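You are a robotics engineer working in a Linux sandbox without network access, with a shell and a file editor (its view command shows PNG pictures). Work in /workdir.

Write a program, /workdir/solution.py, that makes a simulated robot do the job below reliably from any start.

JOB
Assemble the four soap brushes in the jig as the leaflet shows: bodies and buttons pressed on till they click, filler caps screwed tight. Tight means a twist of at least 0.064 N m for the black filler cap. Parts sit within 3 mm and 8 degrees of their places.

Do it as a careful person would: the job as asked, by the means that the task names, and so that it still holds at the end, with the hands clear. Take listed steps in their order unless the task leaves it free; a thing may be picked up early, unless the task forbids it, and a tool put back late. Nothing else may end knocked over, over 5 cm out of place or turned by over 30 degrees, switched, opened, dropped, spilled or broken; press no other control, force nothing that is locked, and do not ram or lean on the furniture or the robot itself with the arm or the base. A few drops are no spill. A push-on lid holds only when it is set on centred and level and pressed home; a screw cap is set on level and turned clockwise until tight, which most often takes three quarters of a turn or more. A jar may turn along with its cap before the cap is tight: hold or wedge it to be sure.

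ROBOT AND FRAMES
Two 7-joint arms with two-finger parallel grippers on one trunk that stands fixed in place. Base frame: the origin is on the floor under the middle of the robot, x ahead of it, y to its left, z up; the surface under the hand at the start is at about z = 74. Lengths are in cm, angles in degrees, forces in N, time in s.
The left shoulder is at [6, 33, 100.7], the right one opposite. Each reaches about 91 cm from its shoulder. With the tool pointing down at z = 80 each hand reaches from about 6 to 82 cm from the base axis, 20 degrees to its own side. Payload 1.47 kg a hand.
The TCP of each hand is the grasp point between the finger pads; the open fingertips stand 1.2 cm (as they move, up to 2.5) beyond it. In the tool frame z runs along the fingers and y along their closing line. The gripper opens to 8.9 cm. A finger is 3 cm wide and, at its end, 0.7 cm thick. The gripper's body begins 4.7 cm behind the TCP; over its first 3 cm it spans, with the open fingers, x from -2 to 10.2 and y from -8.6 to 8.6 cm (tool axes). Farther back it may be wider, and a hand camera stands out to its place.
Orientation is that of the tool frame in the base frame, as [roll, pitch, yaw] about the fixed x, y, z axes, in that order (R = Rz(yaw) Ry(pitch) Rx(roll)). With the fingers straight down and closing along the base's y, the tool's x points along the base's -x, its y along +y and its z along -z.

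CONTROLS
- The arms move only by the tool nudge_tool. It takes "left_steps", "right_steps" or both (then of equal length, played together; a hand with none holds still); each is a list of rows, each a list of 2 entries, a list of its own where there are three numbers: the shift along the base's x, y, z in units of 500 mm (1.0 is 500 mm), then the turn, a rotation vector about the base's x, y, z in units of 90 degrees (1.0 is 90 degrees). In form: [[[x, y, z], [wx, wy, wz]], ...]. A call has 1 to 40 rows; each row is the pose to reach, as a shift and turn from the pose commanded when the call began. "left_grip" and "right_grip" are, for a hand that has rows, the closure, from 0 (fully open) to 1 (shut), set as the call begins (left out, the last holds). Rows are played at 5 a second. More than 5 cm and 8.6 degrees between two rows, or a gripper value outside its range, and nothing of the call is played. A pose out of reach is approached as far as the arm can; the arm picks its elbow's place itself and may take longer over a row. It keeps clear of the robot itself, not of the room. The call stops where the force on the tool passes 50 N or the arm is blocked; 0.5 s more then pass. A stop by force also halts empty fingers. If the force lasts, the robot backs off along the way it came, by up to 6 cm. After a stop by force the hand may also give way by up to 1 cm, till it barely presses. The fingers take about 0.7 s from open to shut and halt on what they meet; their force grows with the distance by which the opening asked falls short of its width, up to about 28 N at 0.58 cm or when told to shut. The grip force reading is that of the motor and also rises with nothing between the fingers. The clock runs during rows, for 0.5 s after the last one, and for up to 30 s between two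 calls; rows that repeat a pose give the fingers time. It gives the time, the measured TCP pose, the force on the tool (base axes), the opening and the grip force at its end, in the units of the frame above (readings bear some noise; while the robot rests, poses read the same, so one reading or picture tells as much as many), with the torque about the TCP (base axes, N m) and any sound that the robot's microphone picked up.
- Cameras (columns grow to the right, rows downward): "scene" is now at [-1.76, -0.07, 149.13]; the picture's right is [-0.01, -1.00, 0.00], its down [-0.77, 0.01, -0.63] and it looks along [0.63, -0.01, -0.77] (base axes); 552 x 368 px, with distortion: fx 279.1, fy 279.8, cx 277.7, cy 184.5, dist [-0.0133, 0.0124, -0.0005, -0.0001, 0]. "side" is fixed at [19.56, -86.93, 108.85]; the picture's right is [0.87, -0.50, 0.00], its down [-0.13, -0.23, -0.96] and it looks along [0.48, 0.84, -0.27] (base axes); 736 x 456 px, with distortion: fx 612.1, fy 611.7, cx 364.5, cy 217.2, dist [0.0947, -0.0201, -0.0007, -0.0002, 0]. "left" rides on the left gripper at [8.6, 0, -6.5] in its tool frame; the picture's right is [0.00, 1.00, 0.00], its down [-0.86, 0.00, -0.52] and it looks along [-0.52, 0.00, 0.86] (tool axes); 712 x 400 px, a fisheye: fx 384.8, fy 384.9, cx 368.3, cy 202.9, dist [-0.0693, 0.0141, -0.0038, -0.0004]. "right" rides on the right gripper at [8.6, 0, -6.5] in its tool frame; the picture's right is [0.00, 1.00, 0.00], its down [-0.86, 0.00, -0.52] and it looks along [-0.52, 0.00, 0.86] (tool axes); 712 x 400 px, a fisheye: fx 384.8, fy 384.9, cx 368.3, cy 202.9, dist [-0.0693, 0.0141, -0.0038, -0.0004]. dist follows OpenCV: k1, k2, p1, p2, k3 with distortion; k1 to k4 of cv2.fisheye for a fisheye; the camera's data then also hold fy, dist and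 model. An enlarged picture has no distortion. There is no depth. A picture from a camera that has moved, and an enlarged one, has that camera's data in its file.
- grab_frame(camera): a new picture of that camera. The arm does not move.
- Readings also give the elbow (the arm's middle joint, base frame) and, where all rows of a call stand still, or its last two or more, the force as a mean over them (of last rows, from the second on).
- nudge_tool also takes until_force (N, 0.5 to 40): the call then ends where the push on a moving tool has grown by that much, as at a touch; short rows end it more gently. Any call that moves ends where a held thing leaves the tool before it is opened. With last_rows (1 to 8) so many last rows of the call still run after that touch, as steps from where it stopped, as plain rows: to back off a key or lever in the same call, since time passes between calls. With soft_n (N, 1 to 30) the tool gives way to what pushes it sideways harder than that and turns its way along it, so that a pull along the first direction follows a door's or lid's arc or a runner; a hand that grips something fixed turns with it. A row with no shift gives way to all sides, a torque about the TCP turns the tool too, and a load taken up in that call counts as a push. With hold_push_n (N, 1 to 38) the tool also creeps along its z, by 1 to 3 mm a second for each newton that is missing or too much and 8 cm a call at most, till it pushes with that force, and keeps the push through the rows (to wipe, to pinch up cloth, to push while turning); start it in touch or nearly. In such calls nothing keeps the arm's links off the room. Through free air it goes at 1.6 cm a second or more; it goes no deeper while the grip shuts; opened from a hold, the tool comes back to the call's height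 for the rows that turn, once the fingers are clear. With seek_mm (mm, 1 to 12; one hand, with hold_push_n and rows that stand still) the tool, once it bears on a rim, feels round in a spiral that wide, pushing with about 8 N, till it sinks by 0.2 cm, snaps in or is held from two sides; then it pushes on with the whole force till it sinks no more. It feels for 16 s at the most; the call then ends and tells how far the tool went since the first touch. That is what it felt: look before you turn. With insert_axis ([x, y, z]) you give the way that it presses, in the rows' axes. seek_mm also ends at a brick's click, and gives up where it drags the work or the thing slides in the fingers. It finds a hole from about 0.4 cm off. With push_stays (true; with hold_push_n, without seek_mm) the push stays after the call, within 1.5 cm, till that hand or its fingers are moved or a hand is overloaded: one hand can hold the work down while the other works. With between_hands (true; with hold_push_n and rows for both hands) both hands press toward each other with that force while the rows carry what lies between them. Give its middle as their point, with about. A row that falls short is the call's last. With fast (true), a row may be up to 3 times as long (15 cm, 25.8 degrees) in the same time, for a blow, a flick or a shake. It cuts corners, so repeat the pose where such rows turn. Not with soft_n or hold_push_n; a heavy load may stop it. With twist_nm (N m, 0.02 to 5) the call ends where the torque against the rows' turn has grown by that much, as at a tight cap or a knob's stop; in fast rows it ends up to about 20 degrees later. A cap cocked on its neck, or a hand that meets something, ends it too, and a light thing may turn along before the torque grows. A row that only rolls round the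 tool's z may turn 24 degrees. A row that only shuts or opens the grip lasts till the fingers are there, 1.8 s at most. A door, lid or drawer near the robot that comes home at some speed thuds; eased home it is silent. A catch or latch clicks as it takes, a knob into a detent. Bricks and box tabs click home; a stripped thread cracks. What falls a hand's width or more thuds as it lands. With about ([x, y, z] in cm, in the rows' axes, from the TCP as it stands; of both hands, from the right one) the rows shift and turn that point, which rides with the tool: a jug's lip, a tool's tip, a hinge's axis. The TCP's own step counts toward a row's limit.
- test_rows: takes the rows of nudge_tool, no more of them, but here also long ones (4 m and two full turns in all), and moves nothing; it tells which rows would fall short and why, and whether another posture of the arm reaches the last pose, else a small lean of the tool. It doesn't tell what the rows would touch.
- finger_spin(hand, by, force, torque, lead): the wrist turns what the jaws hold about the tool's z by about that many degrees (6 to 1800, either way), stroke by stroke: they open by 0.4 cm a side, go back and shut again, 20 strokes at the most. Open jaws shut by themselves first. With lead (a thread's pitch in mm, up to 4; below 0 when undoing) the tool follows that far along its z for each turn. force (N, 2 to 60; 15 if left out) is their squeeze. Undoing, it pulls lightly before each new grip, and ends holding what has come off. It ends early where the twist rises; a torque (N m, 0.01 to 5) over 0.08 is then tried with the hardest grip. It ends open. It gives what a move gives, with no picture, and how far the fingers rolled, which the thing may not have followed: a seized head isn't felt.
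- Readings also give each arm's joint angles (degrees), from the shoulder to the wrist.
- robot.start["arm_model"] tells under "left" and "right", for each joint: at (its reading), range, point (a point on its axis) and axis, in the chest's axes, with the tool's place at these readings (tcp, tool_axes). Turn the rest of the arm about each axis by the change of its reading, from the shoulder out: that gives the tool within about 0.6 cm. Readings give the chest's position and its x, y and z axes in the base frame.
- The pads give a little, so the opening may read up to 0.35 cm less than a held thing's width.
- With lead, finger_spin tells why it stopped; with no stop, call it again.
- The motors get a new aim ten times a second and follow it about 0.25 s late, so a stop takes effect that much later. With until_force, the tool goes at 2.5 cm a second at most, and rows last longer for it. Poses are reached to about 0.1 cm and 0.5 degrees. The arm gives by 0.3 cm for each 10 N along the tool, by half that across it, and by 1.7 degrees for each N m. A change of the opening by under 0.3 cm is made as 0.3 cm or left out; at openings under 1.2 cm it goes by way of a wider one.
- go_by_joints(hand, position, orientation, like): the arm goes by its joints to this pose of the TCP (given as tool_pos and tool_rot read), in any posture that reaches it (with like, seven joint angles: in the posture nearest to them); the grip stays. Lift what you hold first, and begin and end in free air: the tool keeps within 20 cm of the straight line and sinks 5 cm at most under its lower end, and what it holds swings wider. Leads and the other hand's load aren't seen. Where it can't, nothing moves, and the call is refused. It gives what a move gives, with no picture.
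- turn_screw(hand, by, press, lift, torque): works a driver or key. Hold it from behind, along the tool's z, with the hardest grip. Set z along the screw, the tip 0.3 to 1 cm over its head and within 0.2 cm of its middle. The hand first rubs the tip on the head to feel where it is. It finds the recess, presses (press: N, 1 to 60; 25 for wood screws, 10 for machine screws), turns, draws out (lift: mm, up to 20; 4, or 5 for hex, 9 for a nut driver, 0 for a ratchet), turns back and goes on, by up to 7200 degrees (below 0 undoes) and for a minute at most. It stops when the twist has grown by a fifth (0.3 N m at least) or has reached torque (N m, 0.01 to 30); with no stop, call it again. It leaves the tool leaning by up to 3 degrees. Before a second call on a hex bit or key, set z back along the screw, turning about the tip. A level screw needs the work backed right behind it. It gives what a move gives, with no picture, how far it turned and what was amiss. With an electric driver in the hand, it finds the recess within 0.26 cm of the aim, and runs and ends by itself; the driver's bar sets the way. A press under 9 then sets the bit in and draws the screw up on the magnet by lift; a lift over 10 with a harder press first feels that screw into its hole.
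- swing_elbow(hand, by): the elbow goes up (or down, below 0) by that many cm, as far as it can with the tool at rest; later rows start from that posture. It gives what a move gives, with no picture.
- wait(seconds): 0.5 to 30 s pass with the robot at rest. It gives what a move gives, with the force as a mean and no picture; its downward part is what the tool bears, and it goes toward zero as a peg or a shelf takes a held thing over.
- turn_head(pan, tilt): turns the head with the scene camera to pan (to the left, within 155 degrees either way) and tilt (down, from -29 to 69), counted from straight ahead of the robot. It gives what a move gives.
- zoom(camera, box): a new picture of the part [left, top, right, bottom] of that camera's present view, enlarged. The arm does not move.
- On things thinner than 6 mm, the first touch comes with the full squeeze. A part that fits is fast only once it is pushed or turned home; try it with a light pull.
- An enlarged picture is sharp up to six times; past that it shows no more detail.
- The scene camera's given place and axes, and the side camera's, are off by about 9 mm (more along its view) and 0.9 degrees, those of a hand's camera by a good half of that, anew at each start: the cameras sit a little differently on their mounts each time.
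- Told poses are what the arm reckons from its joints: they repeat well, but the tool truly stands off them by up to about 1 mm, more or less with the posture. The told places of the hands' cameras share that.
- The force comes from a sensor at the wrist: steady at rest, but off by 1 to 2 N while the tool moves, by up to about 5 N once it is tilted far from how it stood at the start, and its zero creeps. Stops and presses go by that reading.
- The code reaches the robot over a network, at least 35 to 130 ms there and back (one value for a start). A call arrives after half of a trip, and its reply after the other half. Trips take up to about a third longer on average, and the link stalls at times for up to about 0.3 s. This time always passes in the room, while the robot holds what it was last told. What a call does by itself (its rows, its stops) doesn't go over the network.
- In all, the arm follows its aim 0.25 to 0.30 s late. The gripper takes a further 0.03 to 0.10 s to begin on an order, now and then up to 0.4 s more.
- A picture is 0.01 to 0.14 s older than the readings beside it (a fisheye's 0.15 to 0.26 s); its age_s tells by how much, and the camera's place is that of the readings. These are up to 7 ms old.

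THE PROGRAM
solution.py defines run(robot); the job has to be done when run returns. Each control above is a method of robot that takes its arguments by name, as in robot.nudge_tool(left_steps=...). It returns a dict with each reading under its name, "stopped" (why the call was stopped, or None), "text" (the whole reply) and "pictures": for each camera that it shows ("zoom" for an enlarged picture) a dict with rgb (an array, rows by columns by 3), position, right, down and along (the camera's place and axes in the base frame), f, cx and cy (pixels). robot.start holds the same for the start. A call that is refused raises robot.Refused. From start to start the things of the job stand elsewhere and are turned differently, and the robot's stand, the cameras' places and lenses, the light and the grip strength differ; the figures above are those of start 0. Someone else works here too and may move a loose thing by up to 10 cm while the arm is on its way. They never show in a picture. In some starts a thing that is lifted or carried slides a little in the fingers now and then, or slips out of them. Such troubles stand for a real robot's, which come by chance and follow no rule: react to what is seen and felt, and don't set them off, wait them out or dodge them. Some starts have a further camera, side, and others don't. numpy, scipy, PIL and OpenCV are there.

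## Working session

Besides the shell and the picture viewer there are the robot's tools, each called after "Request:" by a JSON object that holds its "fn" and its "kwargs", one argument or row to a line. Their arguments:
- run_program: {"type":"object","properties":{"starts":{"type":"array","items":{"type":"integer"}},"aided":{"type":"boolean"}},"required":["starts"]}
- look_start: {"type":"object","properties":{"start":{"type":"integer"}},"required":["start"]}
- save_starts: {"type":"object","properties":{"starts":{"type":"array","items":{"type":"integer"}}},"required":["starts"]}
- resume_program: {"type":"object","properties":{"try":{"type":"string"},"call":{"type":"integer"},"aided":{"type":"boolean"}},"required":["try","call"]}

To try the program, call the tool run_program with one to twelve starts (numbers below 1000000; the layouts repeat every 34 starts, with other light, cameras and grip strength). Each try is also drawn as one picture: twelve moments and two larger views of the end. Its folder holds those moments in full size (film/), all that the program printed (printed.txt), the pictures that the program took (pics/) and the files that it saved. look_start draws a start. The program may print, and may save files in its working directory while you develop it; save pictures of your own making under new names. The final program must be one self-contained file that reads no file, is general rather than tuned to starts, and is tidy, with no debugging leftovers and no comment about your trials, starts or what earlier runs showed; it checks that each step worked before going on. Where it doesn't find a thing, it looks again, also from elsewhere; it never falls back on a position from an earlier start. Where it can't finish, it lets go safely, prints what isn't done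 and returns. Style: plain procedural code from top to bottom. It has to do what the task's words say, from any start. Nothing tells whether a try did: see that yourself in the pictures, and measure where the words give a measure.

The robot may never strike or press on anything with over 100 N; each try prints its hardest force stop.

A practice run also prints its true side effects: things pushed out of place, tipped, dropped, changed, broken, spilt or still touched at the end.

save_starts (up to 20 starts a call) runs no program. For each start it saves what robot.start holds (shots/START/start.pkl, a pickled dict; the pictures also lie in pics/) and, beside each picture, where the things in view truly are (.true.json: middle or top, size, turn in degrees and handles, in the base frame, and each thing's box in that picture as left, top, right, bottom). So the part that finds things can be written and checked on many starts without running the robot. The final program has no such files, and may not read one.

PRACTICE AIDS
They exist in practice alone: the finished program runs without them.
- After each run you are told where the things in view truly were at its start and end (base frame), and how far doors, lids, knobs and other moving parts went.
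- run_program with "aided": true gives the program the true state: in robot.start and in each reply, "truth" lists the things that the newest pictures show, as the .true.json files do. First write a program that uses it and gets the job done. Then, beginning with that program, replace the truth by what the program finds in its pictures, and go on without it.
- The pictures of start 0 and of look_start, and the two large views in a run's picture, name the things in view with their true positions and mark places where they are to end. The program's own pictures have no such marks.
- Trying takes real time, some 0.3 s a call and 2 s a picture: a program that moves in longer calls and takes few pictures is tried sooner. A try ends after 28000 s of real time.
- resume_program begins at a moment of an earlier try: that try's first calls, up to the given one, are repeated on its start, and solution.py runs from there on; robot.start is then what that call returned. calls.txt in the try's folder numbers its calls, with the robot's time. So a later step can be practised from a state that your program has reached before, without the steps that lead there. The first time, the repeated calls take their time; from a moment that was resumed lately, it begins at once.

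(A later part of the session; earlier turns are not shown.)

```bash
cd /workdir; mkdir -p dev; cat > dev/base.py <<'EOF'
import numpy as np, pickle, cv2, time
from scipy.spatial.transform import Rotation as Rot
S={}
DOWN=Rot.from_euler('xyz',[180,0,180],degrees=True).as_matrix()
def rot(ax,a): return Rot.from_euler(ax,a,degrees=True).as_matrix()
def init(robot):
    S['robot']=robot; S['r']=robot.start; S['n']=0
    S['cmd']={h:pose(h) for h in('left','right')}
def pose(h):
    r=S['r']; return np.array(r[h+'_tool_pos'],float),Rot.from_euler('xyz',r[h+'_tool_rot'],degrees=True).as_matrix()
def brief(h,r):
    ex=[l for l in r['text'].split('\n') if not l.startswith(('left_','right_','chest','head','clock','left joints','right joints'))]
    print(f"t={r.get('clock')} {h} p={r[h+'_tool_pos']} r={r[h+'_tool_rot']} F={r[h+'_contact_force']} T={r[h+'_ft_torque']} w={r[h+'_width']} ff={r[h+'_finger_force']} j={r[h+'_joint angles']} stop={r['stopped']} {ex}")
def go(h,pos=None,R=None,grip=None,step=4.5,hold=0,**kw):
    p0,R0=S['cmd'][h]
    pos=p0 if pos is None else np.array(pos,float); R=R0 if R is None else R
    d=pos-p0; w=Rot.from_matrix(R@R0.T).as_rotvec(degrees=True)
    n=min(int(max(np.linalg.norm(d)/step,np.linalg.norm(w)/8)+1),40-hold)
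    rows=[[list(d*(i+1)/n/50),list(w*(i+1)/n/90)] for i in range(n)]
    rows+=[rows[-1]]*hold
    if grip is not None: kw[h+'_grip']=float(grip)
    r=S['robot'].nudge_tool(**{h+'_steps':rows},**kw)
    S['r']=r; brief(h,r)
    if r['stopped'] or 'hold_push_n' in kw or 'soft_n' in kw or np.linalg.norm(pose(h)[0]-pos)>0.5: S['cmd'][h]=pose(h)
    else: S['cmd'][h]=(pos,R)
    return r
def opening(w): return float(np.clip(1-w/8.88,0,1))
CAMP=np.array([8.6,0,-6.45]); _a=np.radians(31.1)
CAMR=np.array([[0,1,0],[-np.cos(_a),0,-np.sin(_a)],[-np.sin(_a),0,np.cos(_a)]]).T
def fishpix(h,P):
    p,R=pose(h); c=(R@CAMR).T@(np.array(P)-p-R@CAMP)
    th=np.arctan2(np.hypot(c[0],c[1]),c[2]); td=th*(1-0.0693*th**2+0.0141*th**4-0.0038*th**6)
    u=c[:2]/max(np.hypot(c[0],c[1]),1e-9)*td*384.8+[368.3,202.9]
    return u,np.linalg.norm(c)
def keep(name,p,h=None):
    p=dict(p)
    if h in('left','right'): p['tool']=pose(h); p['width']=S['r'][h+'_width']
    cv2.imwrite(name+'.png',p['rgb'][:,:,::-1]); pickle.dump(p,open(name+'.pkl','wb')); return p
def grab(name,h):
    return keep(name,S['robot'].grab_frame(camera=h)['pictures'][h],h)
def zoom(name,h,P,rad):
    u,d=fishpix(h,P); s=384.8*rad/d
    b=[max(0,u[0]-s),max(0,u[1]-s),min(712,u[0]+s),min(400,u[1]+s)]
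    r=S['robot'].zoom(camera=h,box=[int(round(x)) for x in b]); p=r['pictures']['zoom']
    print(name,np.round(b),r['text'],p['rgb'].shape,p['f'],p['cx'],p['cy'])
    return keep(name,p,h)
def view(h,P,yaw,el,dist):
    """camera looks at P from distance dist, el degrees from the vertical"""
    R=rot('z',yaw)@rot('y',31.1-el)@DOWN
    al=R@CAMR[:,2]
    return go(h,np.array(P)-al*dist-R@CAMP,R,hold=1)
EOF
cat > dev/e1.py <<'EOF'
def run(robot):
    init(robot)
    L=[58.5,0,76.2]
    go('left',[45,10,100])
    k=0
    for yaw,el,d in [(0,31,26),(0,5,24),(0,50,26),(-50,31,26),(-90,31,28),(-130,31,28),(-90,10,28)]:
        view('left',L,yaw,el,d); grab('cal_l%d'%k,'left'); k+=1
    view('left',[66,0,76.2],-45,20,24)
    view('left',[66,0,76.2],0,20,24); grab('jig_all','left')
    view('left',[62,3.5,76.2],0,5,16); zoom('pocket_top','left',[62,3.5,76.2],5)
    view('left',[62,3.5,76.2],0,45,17); zoom('pocket_obl','left',[62,3.5,76.2],5)
    view('left',[73,3.5,77],0,10,17); zoom('cradle_top','left',[73,3.5,77],4)
    view('left',[73,3.5,77],0,45,18); zoom('cradle_obl','left',[73,3.5,77],4)
    view('left',[66.3,18.7,77],0,5,24); zoom('body_top','left',[66.3,18.7,77],9)
    view('left',[62,18.7,77],0,5,15); zoom('head_top','left',[62,18.7,77],3.5)
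    view('left',[72,18.7,77],0,35,16); zoom('neck_obl','left',[72,18.7,77],2.5)
    view('left',[66.3,18.7,77],-45,45,24)
    view('left',[66.3,18.7,77],-90,55,24); zoom('body_side','left',[66.3,18.7,77],9)
    view('left',[66.3,3.5,77],-90,55,24); zoom('jig_side','left',[66.3,3.5,77],10)
    go('left',[45,30,100],DOWN)
    k=0
    for yaw,el,d in [(0,31,26),(0,5,24),(0,50,26),(50,31,26),(90,31,28),(130,31,28),(90,10,28)]:
        view('right',L,yaw,el,d); grab('cal_r%d'%k,'right'); k+=1
    go('right',[50,-20,92],DOWN)
    for n,P in dict(plunger=[45.1,-34.1,75.2],cap=[45.6,-24.2,74.7],button=[63.7,-30.6,75.5],pad=[73.5,-25.8,76.2],padtilt=[77.1,-44,75.8],capup=[59.5,-46,74.7],plunger2=[66.7,-21.4,76.1]).items():
        rad=3.2 if 'pad' in n else 2.5 if n=='capup' else 2
        view('right',P,0,25,16); zoom(n+'_a','right',P,rad)
        view('right',P,0,55,20); zoom(n+'_b','right',P,rad)
        go('right',np.array(P)+[0,0,12],DOWN)
EOF
cat dev/base.py dev/e1.py > solution.py
```

```text
(no output)
```

Request:
{"fn": "run_program", "kwargs": {
  "starts": [0]
}}

```text
start 0: the program ran to its end; ended at 80 s after 88 calls; force stops 0; side effects: none; picture: runs/003_start0/film.png
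truly, at the start (base frame, cm): green bristle pad middle [73.7, -34.1, 76.2], turned -24.0 degrees; pump plunger middle [50.6, -16.6, 75.2], turned 159.0 degrees; blue bristle pad middle [78.1, -19.2, 76.2], turned 55.0 degrees; pump plunger middle [45.1, -34.1, 75.2], turned 147.0 degrees; pink bristle pad middle [77.1, -44.0, 75.8], turned -80.0 degrees; pump plunger middle [66.7, -21.4, 76.1], turned -47.0 degrees; yellow bristle pad middle [73.5, -25.8, 76.2], turned -90.0 degrees; pump plunger middle [51.1, -38.7, 75.2], turned 87.0 degrees; green brush body middle [56.2, 31.4, 76.3], turned 92.0 degrees; orange button middle [53.5, -21.0, 74.6], turned -102.0 degrees; black filler cap middle [58.0, -20.0, 75.6], turned -90.0 degrees; blue brush body middle [66.3, 18.7, 76.3], turned -90.0 degrees; orange button middle [63.7, -30.6, 75.5], turned -78.0 degrees; black filler cap middle [45.6, -24.2, 74.7], turned -16.0 degrees; pink brush body middle [66.3, 36.7, 76.3], turned -90.0 degrees; orange button middle [63.4, -22.3, 75.5], turned 5.0 degrees
truly, at the end (base frame, cm): green bristle pad middle [73.7, -34.1, 76.2], turned -24.0 degrees; pump plunger middle [50.6, -16.6, 75.2], turned 159.0 degrees; blue bristle pad middle [78.1, -19.2, 76.2], turned 55.0 degrees; pump plunger middle [45.1, -34.1, 75.2], turned 147.0 degrees; pink bristle pad middle [77.1, -44.0, 75.8], turned -80.0 degrees; pump plunger middle [66.7, -21.4, 76.1], turned -47.0 degrees; yellow bristle pad middle [73.5, -25.8, 76.2], turned -90.0 degrees; pump plunger middle [51.1, -38.7, 75.2], turned 87.0 degrees; green brush body middle [56.2, 31.4, 76.3], turned 92.0 degrees; orange button middle [53.5, -21.0, 74.6], turned -102.0 degrees; black filler cap middle [58.0, -20.0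, 75.6], turned -90.0 degrees; blue brush body middle [66.3, 18.7, 76.3], turned -90.0 degrees; orange button middle [63.7, -30.6, 75.5], turned -78.0 degrees; black filler cap middle [45.6, -24.2, 74.7], turned -16.0 degrees; pink brush body middle [66.3, 36.7, 76.3], turned -90.0 degrees; orange button middle [63.4, -22.3, 75.5], turned 5.0 degrees
=[-179.9, -3.6, -179.8] F=[0.3, 0.5, 0.1] T=[-0.07, 0.04, 0.01] w=8.88 ff=0.0 j=[-12.8, 79.8, 80.9, 21.2, -77.5, 99.8, -171.8] stop=None ['right hand out of reach, approached as far as the arm can: row 3 (row 3: the arm is stretched; short by 1.0 cm and 0.0 degrees)']
padtilt_a [154. 155. 274. 274.] 4.63 times; it has an f, cx and cy of its own (712, 712, 3) 1782.6 1159.5 291.8
t=69.4 right p=[71.24, -43.95, 84.93] r=[179.7, 23.9, 179.7] F=[0.8, -1.8, 0.3] T=[0.23, 0.13, 0.11] w=8.88 ff=0.1 j=[-68.2, 80.9, 88.6, 97.5, -93.4, 66.6, -148.0] stop=None []
padtilt_b [305. 140. 428. 263.] 5.67 times; it has an f, cx and cy of its own (712, 712, 3) 2180.1 366.1 364.2
t=70.7 right p=[76.69, -44.18, 87.67] r=[179.8, 1.8, 179.7] F=[-0.3, -0.9, 0.0] T=[0.1, -0.06, 0.0] w=8.88 ff=0.1 j=[-27.6, 77.5, 83.4, 34.4, -77.6, 94.8, -172.8] stop=None ['right hand out of reach, approached as far as the arm can: row 3 (row 3: joint 7 at its end (1 is at the shoulder); short by 0.4 cm and 1.0 degrees)']
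t=72.4 right p=[60.18, -45.99, 81.73] r=[179.8, -4.5, 180.0] F=[-0.4, 0.7, 0.0] T=[-0.1, -0.06, 0.01] w=8.88 ff=0.0 j=[-68.8, 78.2, 89.0, 95.5, -76.2, 91.8, -153.6] stop=None []
capup_a [307. 149. 428. 270.] 5.75 times; it has an f, cx and cy of its own (712, 712, 3) 2213.4 360.8 316.3
t=74.0 right p=[53.26, -45.95, 83.67] r=[-179.9, 25.5, 179.8] F=[0.7, -1.4, 0.6] T=[0.19, 0.14, 0.1] w=8.88 ff=0.1 j=[-103.8, 83.8, 92.6, 136.7, -98.8, 66.3, -143.4] stop=None []
capup_b [320. 155. 416. 250.] 6.90 times; it has an f, cx and cy of its own (712, 712, 3) 2656.1 358.2 358.8
t=75.3 right p=[59.14, -46.06, 86.53] r=[179.6, 1.5, 179.6] F=[0.3, -0.3, 0.3] T=[0.03, 0.03, 0.0] w=8.88 ff=0.0 j=[-75.8, 75.1, 94.2, 102.9, -74.9, 89.1, -151.9] stop=None []
t=77.2 right p=[67.42, -21.28, 83.14] r=[179.8, -4.7, -180.0] F=[0.0, 0.9, 0.5] T=[-0.12, 0.0, 0.02] w=8.88 ff=0.3 j=[-31.6, 76.9, 85.1, 73.8, -72.8, 92.4, -138.4] stop=None []
plunger2_a [317. 161. 413. 257.] 6.90 times; it has an f, cx and cy of its own (712, 712, 3) 2656.1 379.0 313.2
t=78.9 right p=[60.51, -21.36, 85.04] r=[179.8, 25.6, -179.9] F=[1.0, -1.6, 0.3] T=[0.21, 0.15, 0.11] w=8.88 ff=0.1 j=[-60.7, 71.1, 89.6, 123.1, -98.1, 68.0, -112.4] stop=None []
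plunger2_b [328. 164. 405. 240.] 6.90 times; it has an f, cx and cy of its own (712, 712, 3) 2656.1 368.3 362.4
t=80.5 right p=[66.36, -21.4, 87.98] r=[179.9, 1.6, 179.9] F=[0.3, 0.6, 0.7] T=[-0.09, 0.04, 0.0] w=8.88 ff=0.0 j=[-38.3, 71.8, 88.7, 84.0, -72.9, 89.4, -134.3] stop=None []
```

```bash
cd /workdir; ls runs; cut -c1-260 runs/003*/printed.txt | awk 'NR<12 || /times|short|stop=[^N]/'
```

```text
002_start0
003_start0
t=1.2 left p=[45.05, 10.02, 100.04] r=[-179.9, -0.1, 179.9] F=[-0.2, 0.1, 0.4] T=[-0.03, -0.04, 0.02] w=8.88 ff=0.0 j=[35.0, -4.3, -4.5, 116.1, -0.2, 68.1, -149.4] stop=None []
t=2.9 left p=[53.7, -0.02, 92.01] r=[-180.0, 0.0, -180.0] F=[-0.2, -0.3, 0.2] T=[0.05, -0.04, 0.0] w=8.88 ff=0.1 j=[36.2, 23.4, -1.8, 94.0, 0.9, 62.7, -145.9] stop=None []
t=4.4 left p=[59.56, -0.02, 90.91] r=[-179.8, -20.0, 179.8] F=[0.3, 0.0, 0.2] T=[-0.02, 0.03, 0.01] w=8.88 ff=0.1 j=[27.3, 64.6, 1.7, 25.2, 8.3, 107.7, -150.6] stop=None ['left hand out of reach, approached as far as the arm can: row 4 (row 4: the arm is stret
t=6.6 left p=[48.67, -0.02, 89.58] r=[-179.9, 19.0, -179.8] F=[-0.2, -0.2, -0.1] T=[0.05, -0.02, 0.01] w=8.88 ff=0.0 j=[48.8, 9.6, -8.1, 122.6, -19.3, 34.9, -124.2] stop=None []
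t=9.0 left p=[55.41, 3.74, 92.01] r=[179.7, -0.1, 130.4] F=[-0.1, -0.2, 0.1] T=[0.01, -0.01, 0.01] w=8.88 ff=0.0 j=[-18.6, 40.2, 65.5, 93.5, -38.6, 71.8, -175.0] stop=None []
t=10.5 left p=[56.49, 4.48, 92.56] r=[179.9, 0.0, 115.6] F=[0.3, -0.3, 0.0] T=[0.02, 0.04, 0.01] w=8.88 ff=0.0 j=[-19.6, 87.7, 112.5, 87.7, -88.6, 112.6, -175.5] stop=None ['left hand out of reach, approached as far as the arm can: row 3 (row 3: joint 7 at its
t=11.3 left p=[56.48, 4.51, 92.61] r=[179.8, -0.1, 115.8] F=[0.0, -0.3, -0.3] T=[0.03, 0.0, 0.01] w=8.88 ff=0.0 j=[-19.6, 87.5, 112.5, 87.7, -88.5, 112.6, -175.3] stop=None ['left hand out of reach, approached as far as the arm can: row 1 (row 1: joint 7 at it
t=12.1 left p=[56.47, 4.51, 92.6] r=[179.8, -0.1, 115.8] F=[-0.3, -0.3, -0.2] T=[0.03, -0.05, 0.01] w=8.88 ff=0.1 j=[-19.6, 87.5, 112.5, 87.7, -88.5, 112.6, -175.3] stop=None ['left hand out of reach, approached as far as the arm can: row 1 (row 1: joint 7 at 
t=13.3 left p=[61.41, 2.69, 91.52] r=[-179.4, -6.1, 127.0] F=[0.5, 0.3, 0.1] T=[-0.04, 0.07, 0.01] w=8.88 ff=0.0 j=[-5.2, 80.3, 103.5, 61.1, -86.6, 112.6, -175.2] stop=None ['left hand out of reach, approached as far as the arm can: row 2 (row 2: joint 7 at it
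t=15.3 left p=[63.8, 0.73, 90.95] r=[-179.5, -9.7, 164.7] F=[0.2, -0.3, 0.2] T=[0.03, 0.03, 0.01] w=8.88 ff=0.2 j=[20.5, 76.5, 96.2, 15.8, -87.8, 113.4, -157.1] stop=None ['left hand out of reach, approached as far as the arm can: row 6 (row 6: the arm is stre
t=16.1 left p=[63.82, 0.86, 90.73] r=[-179.4, -10.1, 165.1] F=[-0.1, 0.0, -0.1] T=[0.0, -0.01, 0.01] w=8.88 ff=0.0 j=[16.4, 77.2, 97.1, 22.3, -86.5, 113.4, -153.9] stop=None ['left hand out of reach, approached as far as the arm can: row 1 (row 1: the arm is s
pocket_top [322.  62. 489. 229.] 3.89 times; it has an f, cx and cy of its own (712, 712, 3) 1497.8 192.3 606.1
pocket_obl [255.  90. 481. 316.] 2.93 times; it has an f, cx and cy of its own (712, 712, 3) 1127.0 356.9 355.4
cradle_top [286. 217. 448. 379.] 3.90 times; it has an f, cx and cy of its own (712, 712, 3) 1499.2 361.6 -55.1
cradle_obl [284. 118. 455. 289.] 3.99 times; it has an f, cx and cy of its own (712, 712, 3) 1536.8 350.8 353.1
body_top [318.   0. 645. 309.] 1.47 times; it has an f, cx and cy of its own (712, 712, 3) 566.3 84.1 481.2
head_top [314.  90. 481. 257.] 4.00 times; it has an f, cx and cy of its own (712, 712, 3) 1539.8 226.9 485.5
neck_obl [310. 142. 430. 262.] 5.81 times; it has an f, cx and cy of its own (712, 712, 3) 2235.2 345.9 361.4
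body_side [224.  57. 514. 347.] 2.16 times; it has an f, cx and cy of its own (712, 712, 3) 833.0 353.8 358.3
jig_side [136. 178. 361. 400.] 2.29 times; it has an f, cx and cy of its own (712, 712, 3) 880.5 728.8 80.5
plunger_a [323. 157. 419. 253.] 6.90 times; it has an f, cx and cy of its own (712, 712, 3) 2656.1 336.9 341.0
plunger_b [333. 166. 409. 242.] 6.90 times; it has an f, cx and cy of its own (712, 712, 3) 2656.1 336.9 348.2
cap_a [322. 155. 418. 252.] 6.90 times; it has an f, cx and cy of its own (712, 712, 3) 2656.1 344.0 351.7
cap_b [331. 164. 408. 241.] 6.90 times; it has an f, cx and cy of its own (712, 712, 3) 2656.1 347.6 358.8
button_a [322. 155. 418. 251.] 6.90 times; it has an f, cx and cy of its own (712, 712, 3) 2656.1 344.0 355.3
button_b [331. 165. 407. 242.] 6.90 times; it has an f, cx and cy of its own (712, 712, 3) 2656.1 351.1 351.7
pad_a [294. 128. 448. 281.] 4.47 times; it has an f, cx and cy of its own (712, 712, 3) 1721.0 342.8 348.2
pad_b [310. 142. 432. 265.] 5.67 times; it has an f, cx and cy of its own (712, 712, 3) 2180.1 339.8 352.5
padtilt_a [154. 155. 274. 274.] 4.63 times; it has an f, cx and cy of its own (712, 712, 3) 1782.6 1159.5 291.8
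padtilt_b [305. 140. 428. 263.] 5.67 times; it has an f, cx and cy of its own (712, 712, 3) 2180.1 366.1 364.2
capup_a [307. 149. 428. 270.] 5.75 times; it has an f, cx and cy of its own (712, 712, 3) 2213.4 360.8 316.3
capup_b [320. 155. 416. 250.] 6.90 times; it has an f, cx and cy of its own (712, 712, 3) 2656.1 358.2 358.8
plunger2_a [317. 161. 413. 257.] 6.90 times; it has an f, cx and cy of its own (712, 712, 3) 2656.1 379.0 313.2
plunger2_b [328. 164. 405. 240.] 6.90 times; it has an f, cx and cy of its own (712, 712, 3) 2656.1 368.3 362.4
```

```bash
cd /workdir; cat > dev/mont.py <<'EOF'
import sys,cv2,numpy as np,os
def mont(files,out,cols=3,w=520,gain=1.0):
    ims=[]
    for f in files:
        im=cv2.imread(f) if isinstance(f,str) else f
        if im is None: continue
        im=np.clip(im.astype(float)*gain,0,255).astype(np.uint8)
        im=cv2.resize(im,(w,int(round(w*im.shape[0]/im.shape[1]))),interpolation=cv2.INTER_AREA)
        if isinstance(f,str): cv2.putText(im,os.path.basename(f)[:-4],(4,16),0,0.55,(0,255,255),1)
        ims.append(im)
    rows=[]
    for i in range(0,len(ims),cols):
        r=ims[i:i+cols]; h=max(a.shape[0] for a in r)
        r=[np.pad(a,((0,h-a.shape[0]),(0,0),(0,0))) for a in r]+[np.zeros((h,w,3),np.uint8)]*(cols-len(r))
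        rows.append(np.hstack(r))
    cv2.imwrite(out,np.vstack(rows))
if __name__=='__main__':
    d,out,cols,w=sys.argv[1:5]
    mont([os.path.join(d,n if n.endswith('.png') else n+'.png') for n in sys.argv[5:]],'/workdir/v/'+out+'.png',int(cols),int(w),float(os.environ.get('GAIN',1)))
EOF
GAIN=1.3 python3 dev/mont.py runs/003_start0 a 3 520 pocket_top pocket_obl cradle_top cradle_obl body_top head_top neck_obl body_side jig_side
GAIN=1.3 python3 dev/mont.py runs/003_start0 b 4 400 plunger_a plunger_b cap_a cap_b button_a button_b pad_a pad_b padtilt_b capup_a capup_b plunger2_b
```

```text
(no output)
```

View /workdir/v/a.png

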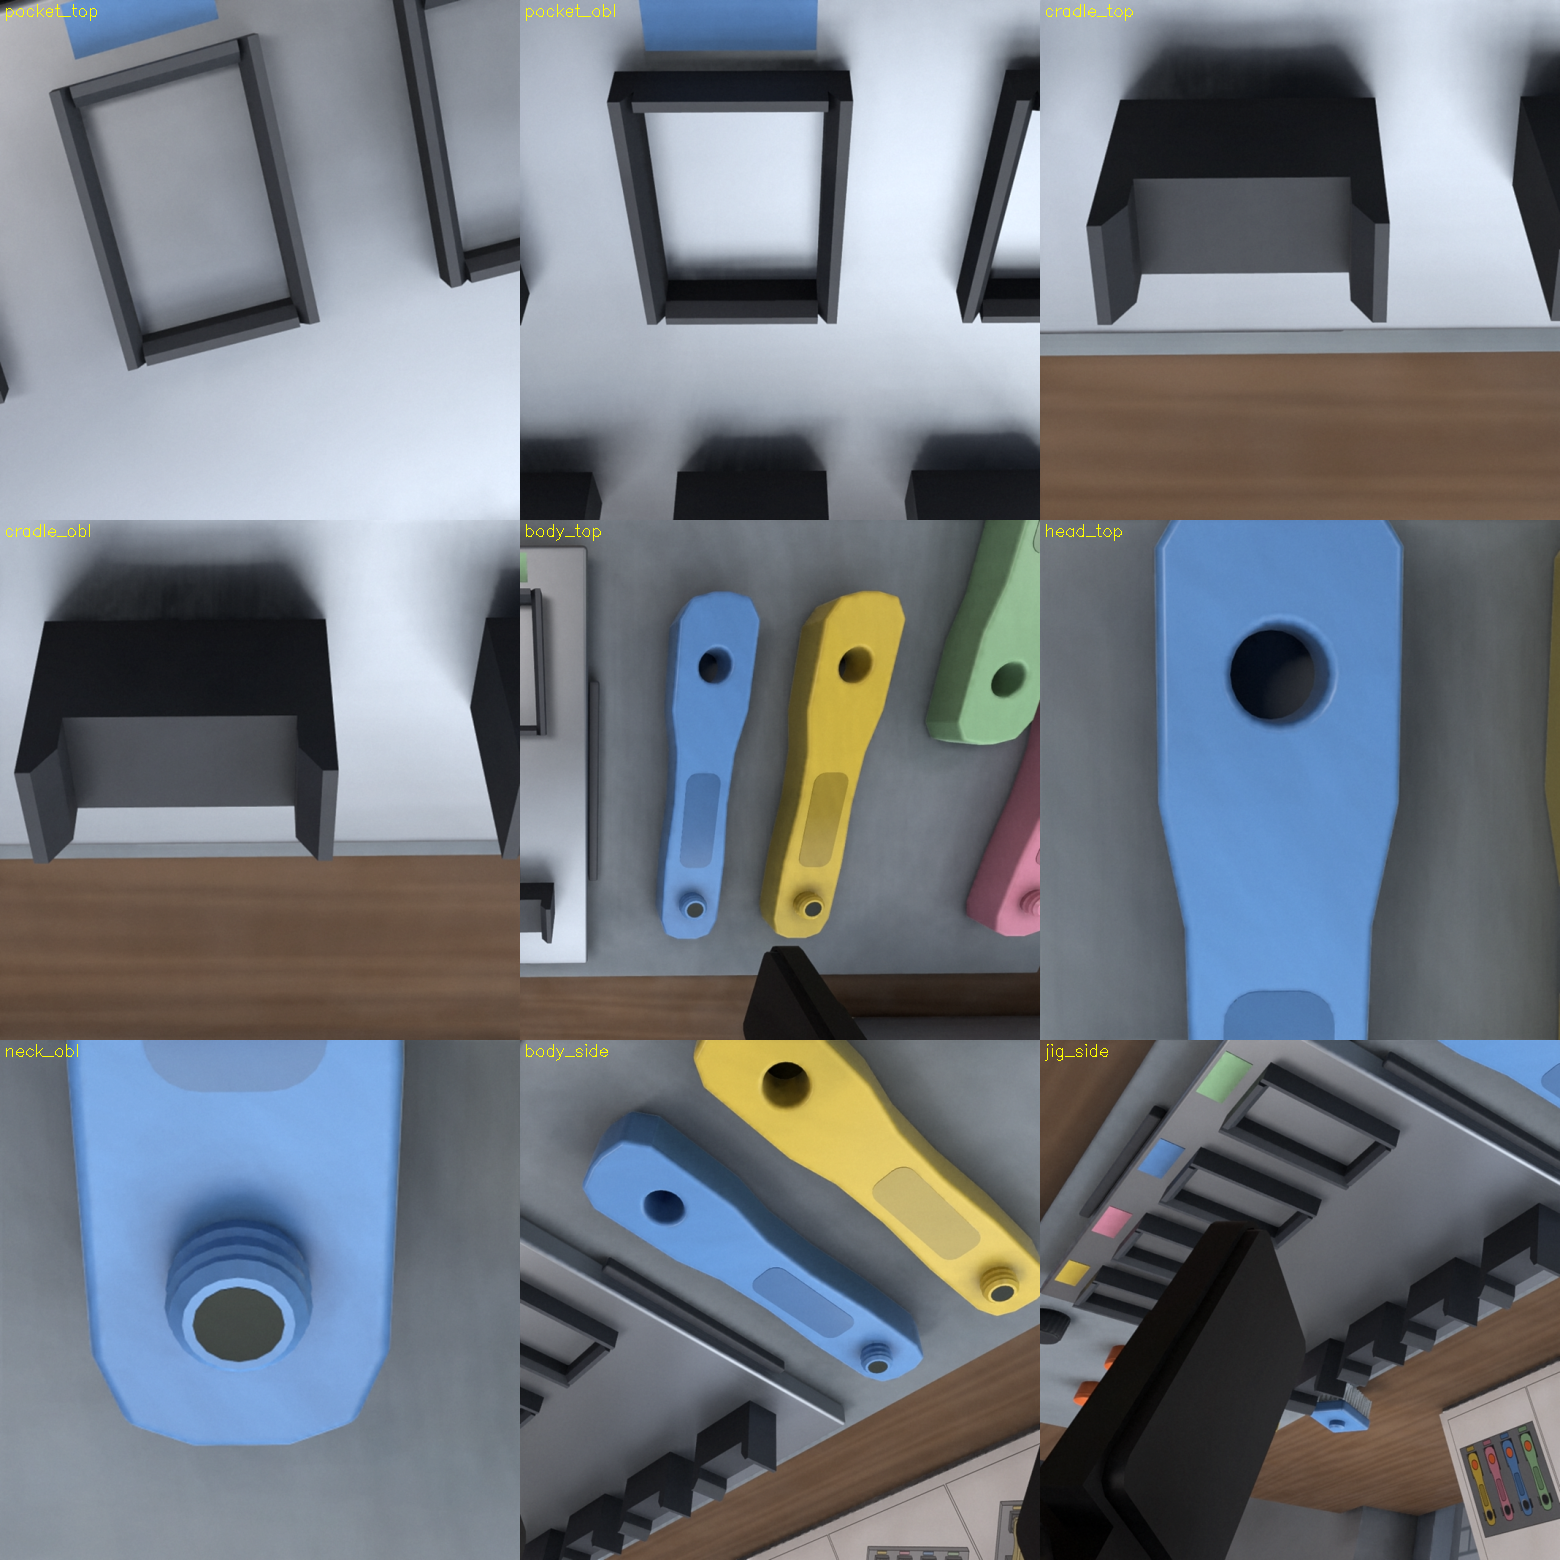

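View /workdir/v/b.png

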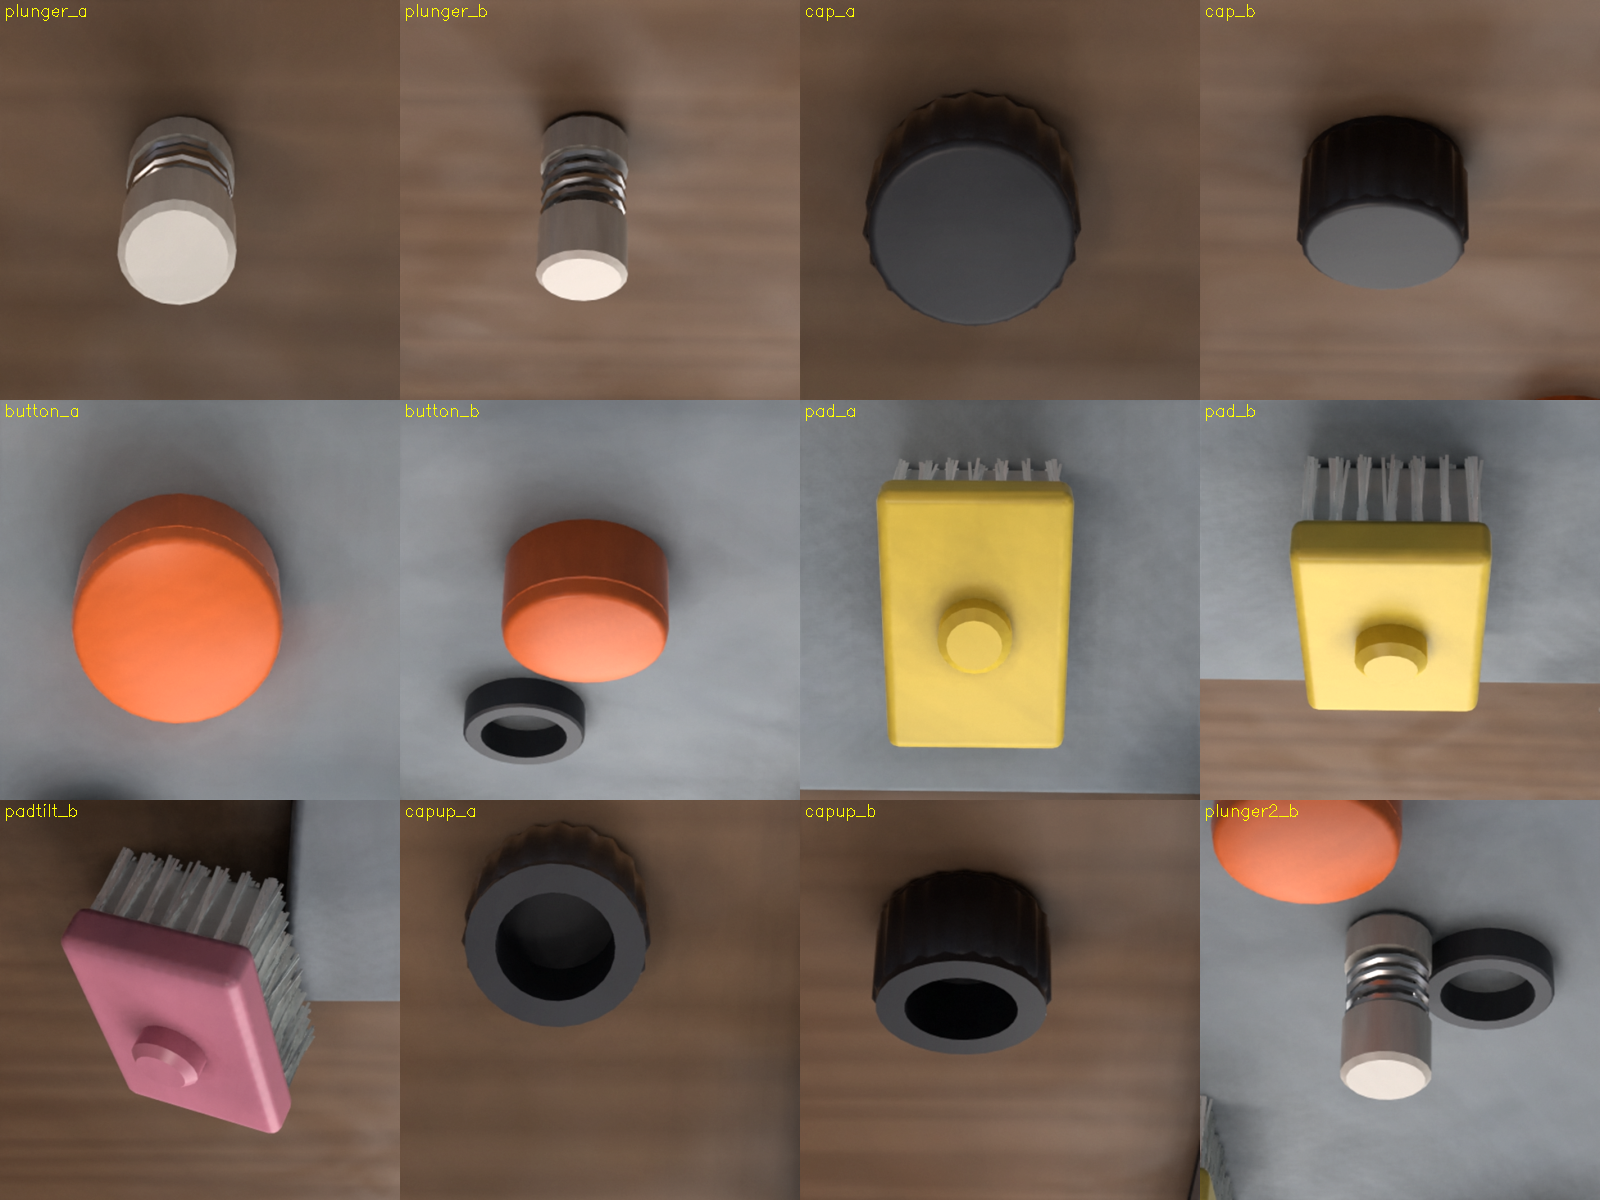

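Request:
{"fn": "save_starts", "kwargs": {
  "starts": [12,13,14,15,16,17,18,19,20,21,22,23]
}}

```text
shots/12: start.pkl, pics/000_scene.true.json, pics/000_right.true.json, pics/000_left.true.json, pics/000_side.true.json
shots/13: start.pkl, pics/000_scene.true.json, pics/000_right.true.json, pics/000_left.true.json, pics/000_side.true.json
shots/14: start.pkl, pics/000_scene.true.json, pics/000_right.true.json, pics/000_left.true.json, pics/000_side.true.json
shots/15: start.pkl, pics/000_scene.true.json, pics/000_right.true.json, pics/000_left.true.json, pics/000_side.true.json
shots/16: start.pkl, pics/000_scene.true.json, pics/000_right.true.json, pics/000_left.true.json, pics/000_side.true.json
shots/17: start.pkl, pics/000_scene.true.json, pics/000_right.true.json, pics/000_left.true.json, pics/000_side.true.json
shots/18: start.pkl, pics/000_scene.true.json, pics/000_right.true.json, pics/000_left.true.json, pics/000_side.true.json
shots/19: start.pkl, pics/000_scene.true.json, pics/000_right.true.json, pics/000_left.true.json, pics/000_side.true.json
shots/20: start.pkl, pics/000_scene.true.json, pics/000_right.true.json, pics/000_left.true.json, pics/000_side.true.json
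shots/21: start.pkl, pics/000_scene.true.json, pics/000_right.true.json, pics/000_left.true.json, pics/000_side.true.json
shots/22: start.pkl, pics/000_scene.true.json, pics/000_right.true.json, pics/000_left.true.json, pics/000_side.true.json
shots/23: start.pkl, pics/000_scene.true.json, pics/000_right.true.json, pics/000_left.true.json, pics/000_side.true.json
```

```bash
cd /workdir; cat > dev/truth.py <<'EOF'
import json,numpy as np
def things(s):
    T={}
    for c in ['scene','left','right','side']:
        try: d=json.load(open(f'/workdir/shots/{s}/pics/000_{c}.true.json'))
        except: continue
        for t in d['things']: T[(t['name'],tuple(t['centre']))]=t
    return [T[k] for k in sorted(T)]
EOF
python3 -c "
import sys; sys.path.insert(0,'dev')
from truth import *
import pickle
for s in range(24):
    T=things(s)
    B=[t for t in T if 'body' in t['name']]
    d=pickle.load(open(f'shots/{s}/start.pkl','rb'))
    print(s,list(d['pictures']),'zmin',min(t['foot_top_z'][0] for t in T),[(t['name'][:2],t['centre'],t['yaw'],t['tilt']) for t in B])
    print('     tilted',[(t['name'],t['centre'],t['tilt']) for t in T if t['tilt']])
    o=[t for t in T if 'body' not in t['name']]
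    print('     far',sorted([(round(float(np.hypot(t['centre'][0]-6,t['centre'][1]+33)),1),t['name'][-6:]) for t in o])[-3:], 'xy',np.min([t['centre'] for t in o],0)[:2],np.max([t['centre'] for t in o],0)[:2])
"
```

```text
0 ['scene', 'right', 'left', 'side'] zmin 74.0 [('bl', [66.3, 18.7, 76.3], -90.0, 0), ('gr', [56.2, 31.4, 76.3], 92.0, 0), ('pi', [66.3, 36.7, 76.3], -90.0, 0)]
     tilted [('pink bristle pad', [77.1, -44.0, 75.8], 24)]
     far [(67.9, 'le pad'), (71.9, 'le pad'), (73.4, 'le pad')] xy [ 45.1 -44. ] [ 78.1 -16.6]
1 ['scene', 'right', 'left', 'side'] zmin 74.0 [('bl', [66.3, 13.7, 76.3], -90.0, 0), ('gr', [66.3, 25.7, 76.3], -90.0, 0), ('pi', [66.3, 31.7, 76.3], -90.0, 0)]
     tilted [('blue bristle pad', [79.6, -24.5, 75.8], 23), ('yellow bristle pad', [79.2, -30.9, 76.0], 16)]
     far [(72.5, 'le pad'), (73.2, 'le pad'), (74.1, 'le pad')] xy [ 43.3 -49. ] [ 79.6 -21.7]
2 ['scene', 'right', 'left', 'side'] zmin 74.0 [('bl', [66.3, 18.7, 76.3], -90.0, 0), ('gr', [66.3, 30.7, 76.3], -90.0, 0), ('pi', [59.0, 40.2, 76.3], 98.0, 0)]
     tilted [('pink bristle pad', [79.9, -25.9, 75.8], 14), ('yellow bristle pad', [79.5, -43.3, 75.8], 25)]
     far [(74.2, 'le pad'), (74.2, 'le pad'), (85.8, 'le pad')] xy [ 38.2 -43.3] [82.2  6.4]
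3 ['scene', 'right', 'left', 'side'] zmin 74.0 [('bl', [71.3, 33.7, 76.3], -90.0, 0), ('gr', [71.3, 45.7, 76.3], -90.0, 0), ('pi', [71.3, 51.7, 76.3], -90.0, 0)]
     tilted [('black filler cap', [58.9, -3.8, 75.2], 34), ('green bristle pad', [76.8, -28.8, 75.8], 19), ('yellow bristle pad', [84.9, -21.5, 75.8], 14)]
     far [(73.6, 'le pad'), (79.7, 'le pad'), (86.6, 'le pad')] xy [ 50.7 -28.8] [87.9  1. ]
4 ['scene', 'right', 'left', 'side'] zmin 73.7 [('bl', [61.3, 33.7, 76.3], -90.0, 0), ('gr', [61.3, 45.7, 76.3], -90.0, 0), ('pi', [61.3, 51.7, 76.3], -90.0, 0)]
     tilted [('orange button', [48.9, -16.4, 75.1], 32), ('orange button', [49.0, -7.8, 75.2], 35)]
     far [(64.6, 'le pad'), (66.3, 'le pad'), (82.7, 'le pad')] xy [ 42.9 -30.9] [77.3  8.9]
5 ['scene', 'right', 'left', 'side'] zmin 74.0 [('bl', [66.3, 23.7, 76.3], -90.0, 0), ('gr', [66.3, 35.7, 76.3], -90.0, 0), ('pi', [57.9, 44.9, 76.3], 90.0, 0)]
     tilted []
     far [(68.6, 'le pad'), (70.8, 'le pad'), (73.3, 'le pad')] xy [ 48.3 -39. ] [ 76.8 -13.1]
6 ['scene', 'right', 'left', 'side'] zmin 74.0 [('bl', [61.4, 18.7, 76.3], -90.0, 0), ('gr', [61.4, 30.7, 76.3], -90.0, 0), ('pi', [61.4, 36.7, 76.3], -90.0, 0)]
     tilted [('pink bristle pad', [73.6, -43.5, 75.9], 34)]
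     far [(65.1, 'le pad'), (68.4, 'le pad'), (73.4, 'le pad')] xy [ 40.8 -43.5] [ 77.5 -14.7]
7 ['scene', 'right', 'left', 'side'] zmin 74.0 [('bl', [62.9, 28.8, 76.3], 99.0, 0), ('gr', [66.3, 40.7, 76.3], -90.0, 0), ('pi', [61.7, 47.2, 76.3], -99.0, 0)]
     tilted [('green bristle pad', [79.7, -33.3, 75.7], 20)]
     far [(70.2, 'le pad'), (73.7, 'le pad'), (85.0, 'le pad')] xy [ 51.  -33.3] [82.   5.1]
8 ['scene', 'right', 'left', 'side'] zmin 74.0 [('bl', [56.3, 23.7, 76.3], -90.0, 0), ('gr', [54.9, 34.9, 76.3], -87.0, 0), ('pi', [56.3, 41.7, 76.3], -90.0, 0)]
     tilted [('black filler cap', [41.1, -12.6, 74.7], 180), ('pink bristle pad', [69.7, -33.5, 75.9], 14)]
     far [(58.8, 'le pad'), (63.7, 'le pad'), (71.1, 'le pad')] xy [ 28.1 -36.3] [72.3 -7.3]
9 ['scene', 'right', 'left', 'side'] zmin 74.0 [('bl', [61.3, 18.7, 76.3], -90.0, 0), ('gr', [65.5, 30.8, 76.3], -92.0, 0), ('pi', [61.3, 36.7, 76.3], -90.0, 0)]
     tilted []
     far [(62.5, 'le pad'), (62.9, 'le pad'), (79.5, 'le pad')] xy [ 40.5 -39.1] [76.1  4.6]
10 ['scene', 'right', 'left', 'side'] zmin 74.0 [('bl', [61.3, 28.7, 76.3], -90.0, 0), ('gr', [61.3, 40.7, 76.3], -90.0, 0), ('pi', [61.3, 46.7, 76.3], -90.0, 0)]
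     tilted [('green bristle pad', [75.3, -24.7, 75.7], 20)]
     far [(65.2, 'le pad'), (69.8, 'le pad'), (80.0, 'le pad')] xy [ 37.8 -33.7] [77.8  2.2]
11 ['scene', 'right', 'left', 'side'] zmin 74.0 [('bl', [66.3, 23.7, 76.3], -90.0, 0), ('gr', [66.3, 35.7, 76.3], -90.0, 0), ('pi', [66.3, 41.7, 76.3], -90.0, 0)]
     tilted [('blue bristle pad', [80.6, -6.0, 75.8], 12), ('pink bristle pad', [79.6, -34.0, 75.9], 15)]
     far [(71.4, 'le pad'), (73.6, 'le pad'), (79.3, 'le pad')] xy [ 41.3 -34.2] [80.6 -6. ]
12 ['scene', 'right', 'left', 'side'] zmin 74.0 [('bl', [71.3, 33.7, 76.3], -90.0, 0), ('gr', [71.3, 45.7, 76.3], -90.0, 0), ('pi', [71.3, 51.7, 76.3], -90.0, 0)]
     tilted [('green bristle pad', [84.6, -28.6, 75.8], 15)]
     far [(78.2, 'le pad'), (78.7, 'le pad'), (86.4, 'le pad')] xy [ 44.5 -31.7] [86.8 -2.3]
13 ['scene', 'right', 'left', 'side'] zmin 74.0 [('bl', [61.3, 28.7, 76.3], -90.0, 0), ('gr', [61.3, 40.7, 76.3], -90.0, 0), ('pi', [60.6, 50.4, 76.3], -92.0, 0)]
     tilted [('green bristle pad', [74.9, -25.0, 75.8], 23)]
     far [(64.8, 'le pad'), (69.4, 'le pad'), (82.4, 'le pad')] xy [ 37.8 -30.7] [76.  10.4]
14 ['scene', 'right', 'left', 'side'] zmin 74.0 [('bl', [61.4, 18.7, 76.3], -90.0, 0), ('gr', [61.4, 30.7, 76.3], -90.0, 0), ('pi', [61.4, 36.7, 76.3], -90.0, 0)]
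     tilted [('green bristle pad', [75.3, -33.7, 75.7], 19), ('pink bristle pad', [74.2, -40.8, 76.0], 17)]
     far [(68.6, 'le pad'), (69.3, 'le pad'), (75.9, 'le pad')] xy [ 39.5 -40.8] [78.1 -9.4]
15 ['scene', 'right', 'left', 'side'] zmin 74.0 [('bl', [66.3, 18.7, 76.3], -90.0, 0), ('gr', [66.3, 30.7, 76.3], -90.0, 0), ('pi', [61.7, 38.7, 76.3], -79.0, 0)]
     tilted []
     far [(67.9, 'le pad'), (71.6, 'le pad'), (76.4, 'le pad')] xy [ 46.4 -38.9] [ 81.1 -18. ]
16 ['scene', 'right', 'left', 'side'] zmin 74.0 [('bl', [66.4, 13.7, 76.3], -90.0, 0), ('gr', [66.4, 25.7, 76.3], -90.0, 0), ('pi', [60.6, 32.8, 76.3], -73.0, 0)]
     tilted [('pink bristle pad', [79.3, -46.7, 75.9], 17)]
     far [(67.5, 'le pad'), (74.6, 'le pad'), (80.9, 'le pad')] xy [ 43.5 -47.2] [82.6 -7. ]
17 ['scene', 'right', 'left', 'side'] zmin 73.9 [('bl', [61.3, 28.7, 76.3], -90.0, 0), ('gr', [61.3, 40.7, 76.3], -90.0, 0), ('pi', [61.3, 46.7, 76.3], -90.0, 0)]
     tilted [('blue bristle pad', [75.7, -4.1, 75.7], 19), ('green bristle pad', [71.9, -33.4, 76.0], 18), ('orange button', [48.9, -20.3, 75.1], 31), ('yellow bristle pad', [74.6, -21.6, 75.8], 20)]
     far [(65.9, 'le pad'), (69.5, 'le pad'), (75.5, 'le pad')] xy [ 39.7 -33.4] [75.7 -4.1]
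18 ['scene', 'right', 'left', 'side'] zmin 73.8 [('bl', [61.3, 33.7, 76.3], -90.0, 0), ('gr', [61.3, 45.7, 76.3], -90.0, 0), ('pi', [62.0, 52.2, 76.3], -102.0, 0)]
     tilted [('orange button', [49.0, -11.5, 75.2], 36), ('orange button', [49.1, -4.3, 75.2], 37), ('pump plunger', [48.6, -19.8, 74.6], 90)]
     far [(66.3, 'le pad'), (67.9, 'le pad'), (68.5, 'le pad')] xy [ 41.7 -32.2] [72.1 -3.8]
19 ['scene', 'right', 'left', 'side'] zmin 74.0 [('bl', [71.3, 28.7, 76.3], -90.0, 0), ('gr', [71.3, 40.7, 76.3], -90.0, 0), ('pi', [71.3, 46.7, 76.3], -90.0, 0)]
     tilted [('blue bristle pad', [85.7, 13.6, 75.7], 12), ('green bristle pad', [84.8, -31.2, 75.9], 14), ('pink bristle pad', [77.9, -33.5, 76.0], 16), ('yellow bristle pad', [84.3, -17.0, 75.9], 17)]
     far [(78.8, 'le pad'), (79.9, 'le pad'), (92.3, 'le pad')] xy [ 45.2 -33.5] [85.7 13.6]
20 ['scene', 'right', 'left', 'side'] zmin 73.8 [('bl', [56.4, 18.7, 76.3], -90.0, 0), ('gr', [56.4, 30.7, 76.3], -90.0, 0), ('pi', [56.4, 36.7, 76.3], -90.0, 0)]
     tilted [('black filler cap', [43.8, -26.1, 75.1], 30), ('green bristle pad', [70.2, -28.5, 75.8], 25), ('orange button', [44.0, -21.8, 75.2], 34)]
     far [(60.5, 'le pad'), (63.3, 'le pad'), (64.4, 'le pad')] xy [ 39.8 -44.3] [ 70.2 -17.6]
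21 ['scene', 'right', 'left', 'side'] zmin 73.8 [('bl', [61.3, 18.7, 76.3], -90.0, 0), ('gr', [48.7, 26.5, 76.0], -175.0, 18), ('pi', [61.3, 36.7, 76.3], -90.0, 0)]
     tilted [('green bristle pad', [75.0, -26.4, 75.8], 14), ('green brush body', [48.7, 26.5, 76.0], 18), ('pink bristle pad', [73.9, -34.3, 76.0], 22), ('pump plunger', [46.5, -13.9, 74.6], 90)]
     far [(67.9, 'le pad'), (69.3, 'le pad'), (79.2, 'le pad')] xy [ 37.5 -46.2] [76.3  3.4]
22 ['scene', 'right', 'left', 'side'] zmin 74.0 [('bl', [61.3, 13.7, 76.3], -90.0, 0), ('gr', [61.3, 25.7, 76.3], -90.0, 0), ('pi', [61.3, 31.7, 76.3], -90.0, 0)]
     tilted [('yellow bristle pad', [66.6, -48.5, 75.9], 17)]
     far [(63.7, 'le pad'), (67.4, 'le pad'), (74.8, 'le pad')] xy [ 33.9 -52.1] [76.7 -8.5]
23 ['scene', 'right', 'left', 'side'] zmin 74.0 [('bl', [66.3, 28.7, 76.3], -90.0, 0), ('gr', [66.3, 40.7, 76.3], -90.0, 0), ('pi', [66.3, 46.7, 76.3], -90.0, 0)]
     tilted []
     far [(68.5, 'le pad'), (69.7, 'le pad'), (90.5, 'le pad')] xy [ 41.8 -29.8] [82.  16.2]
```

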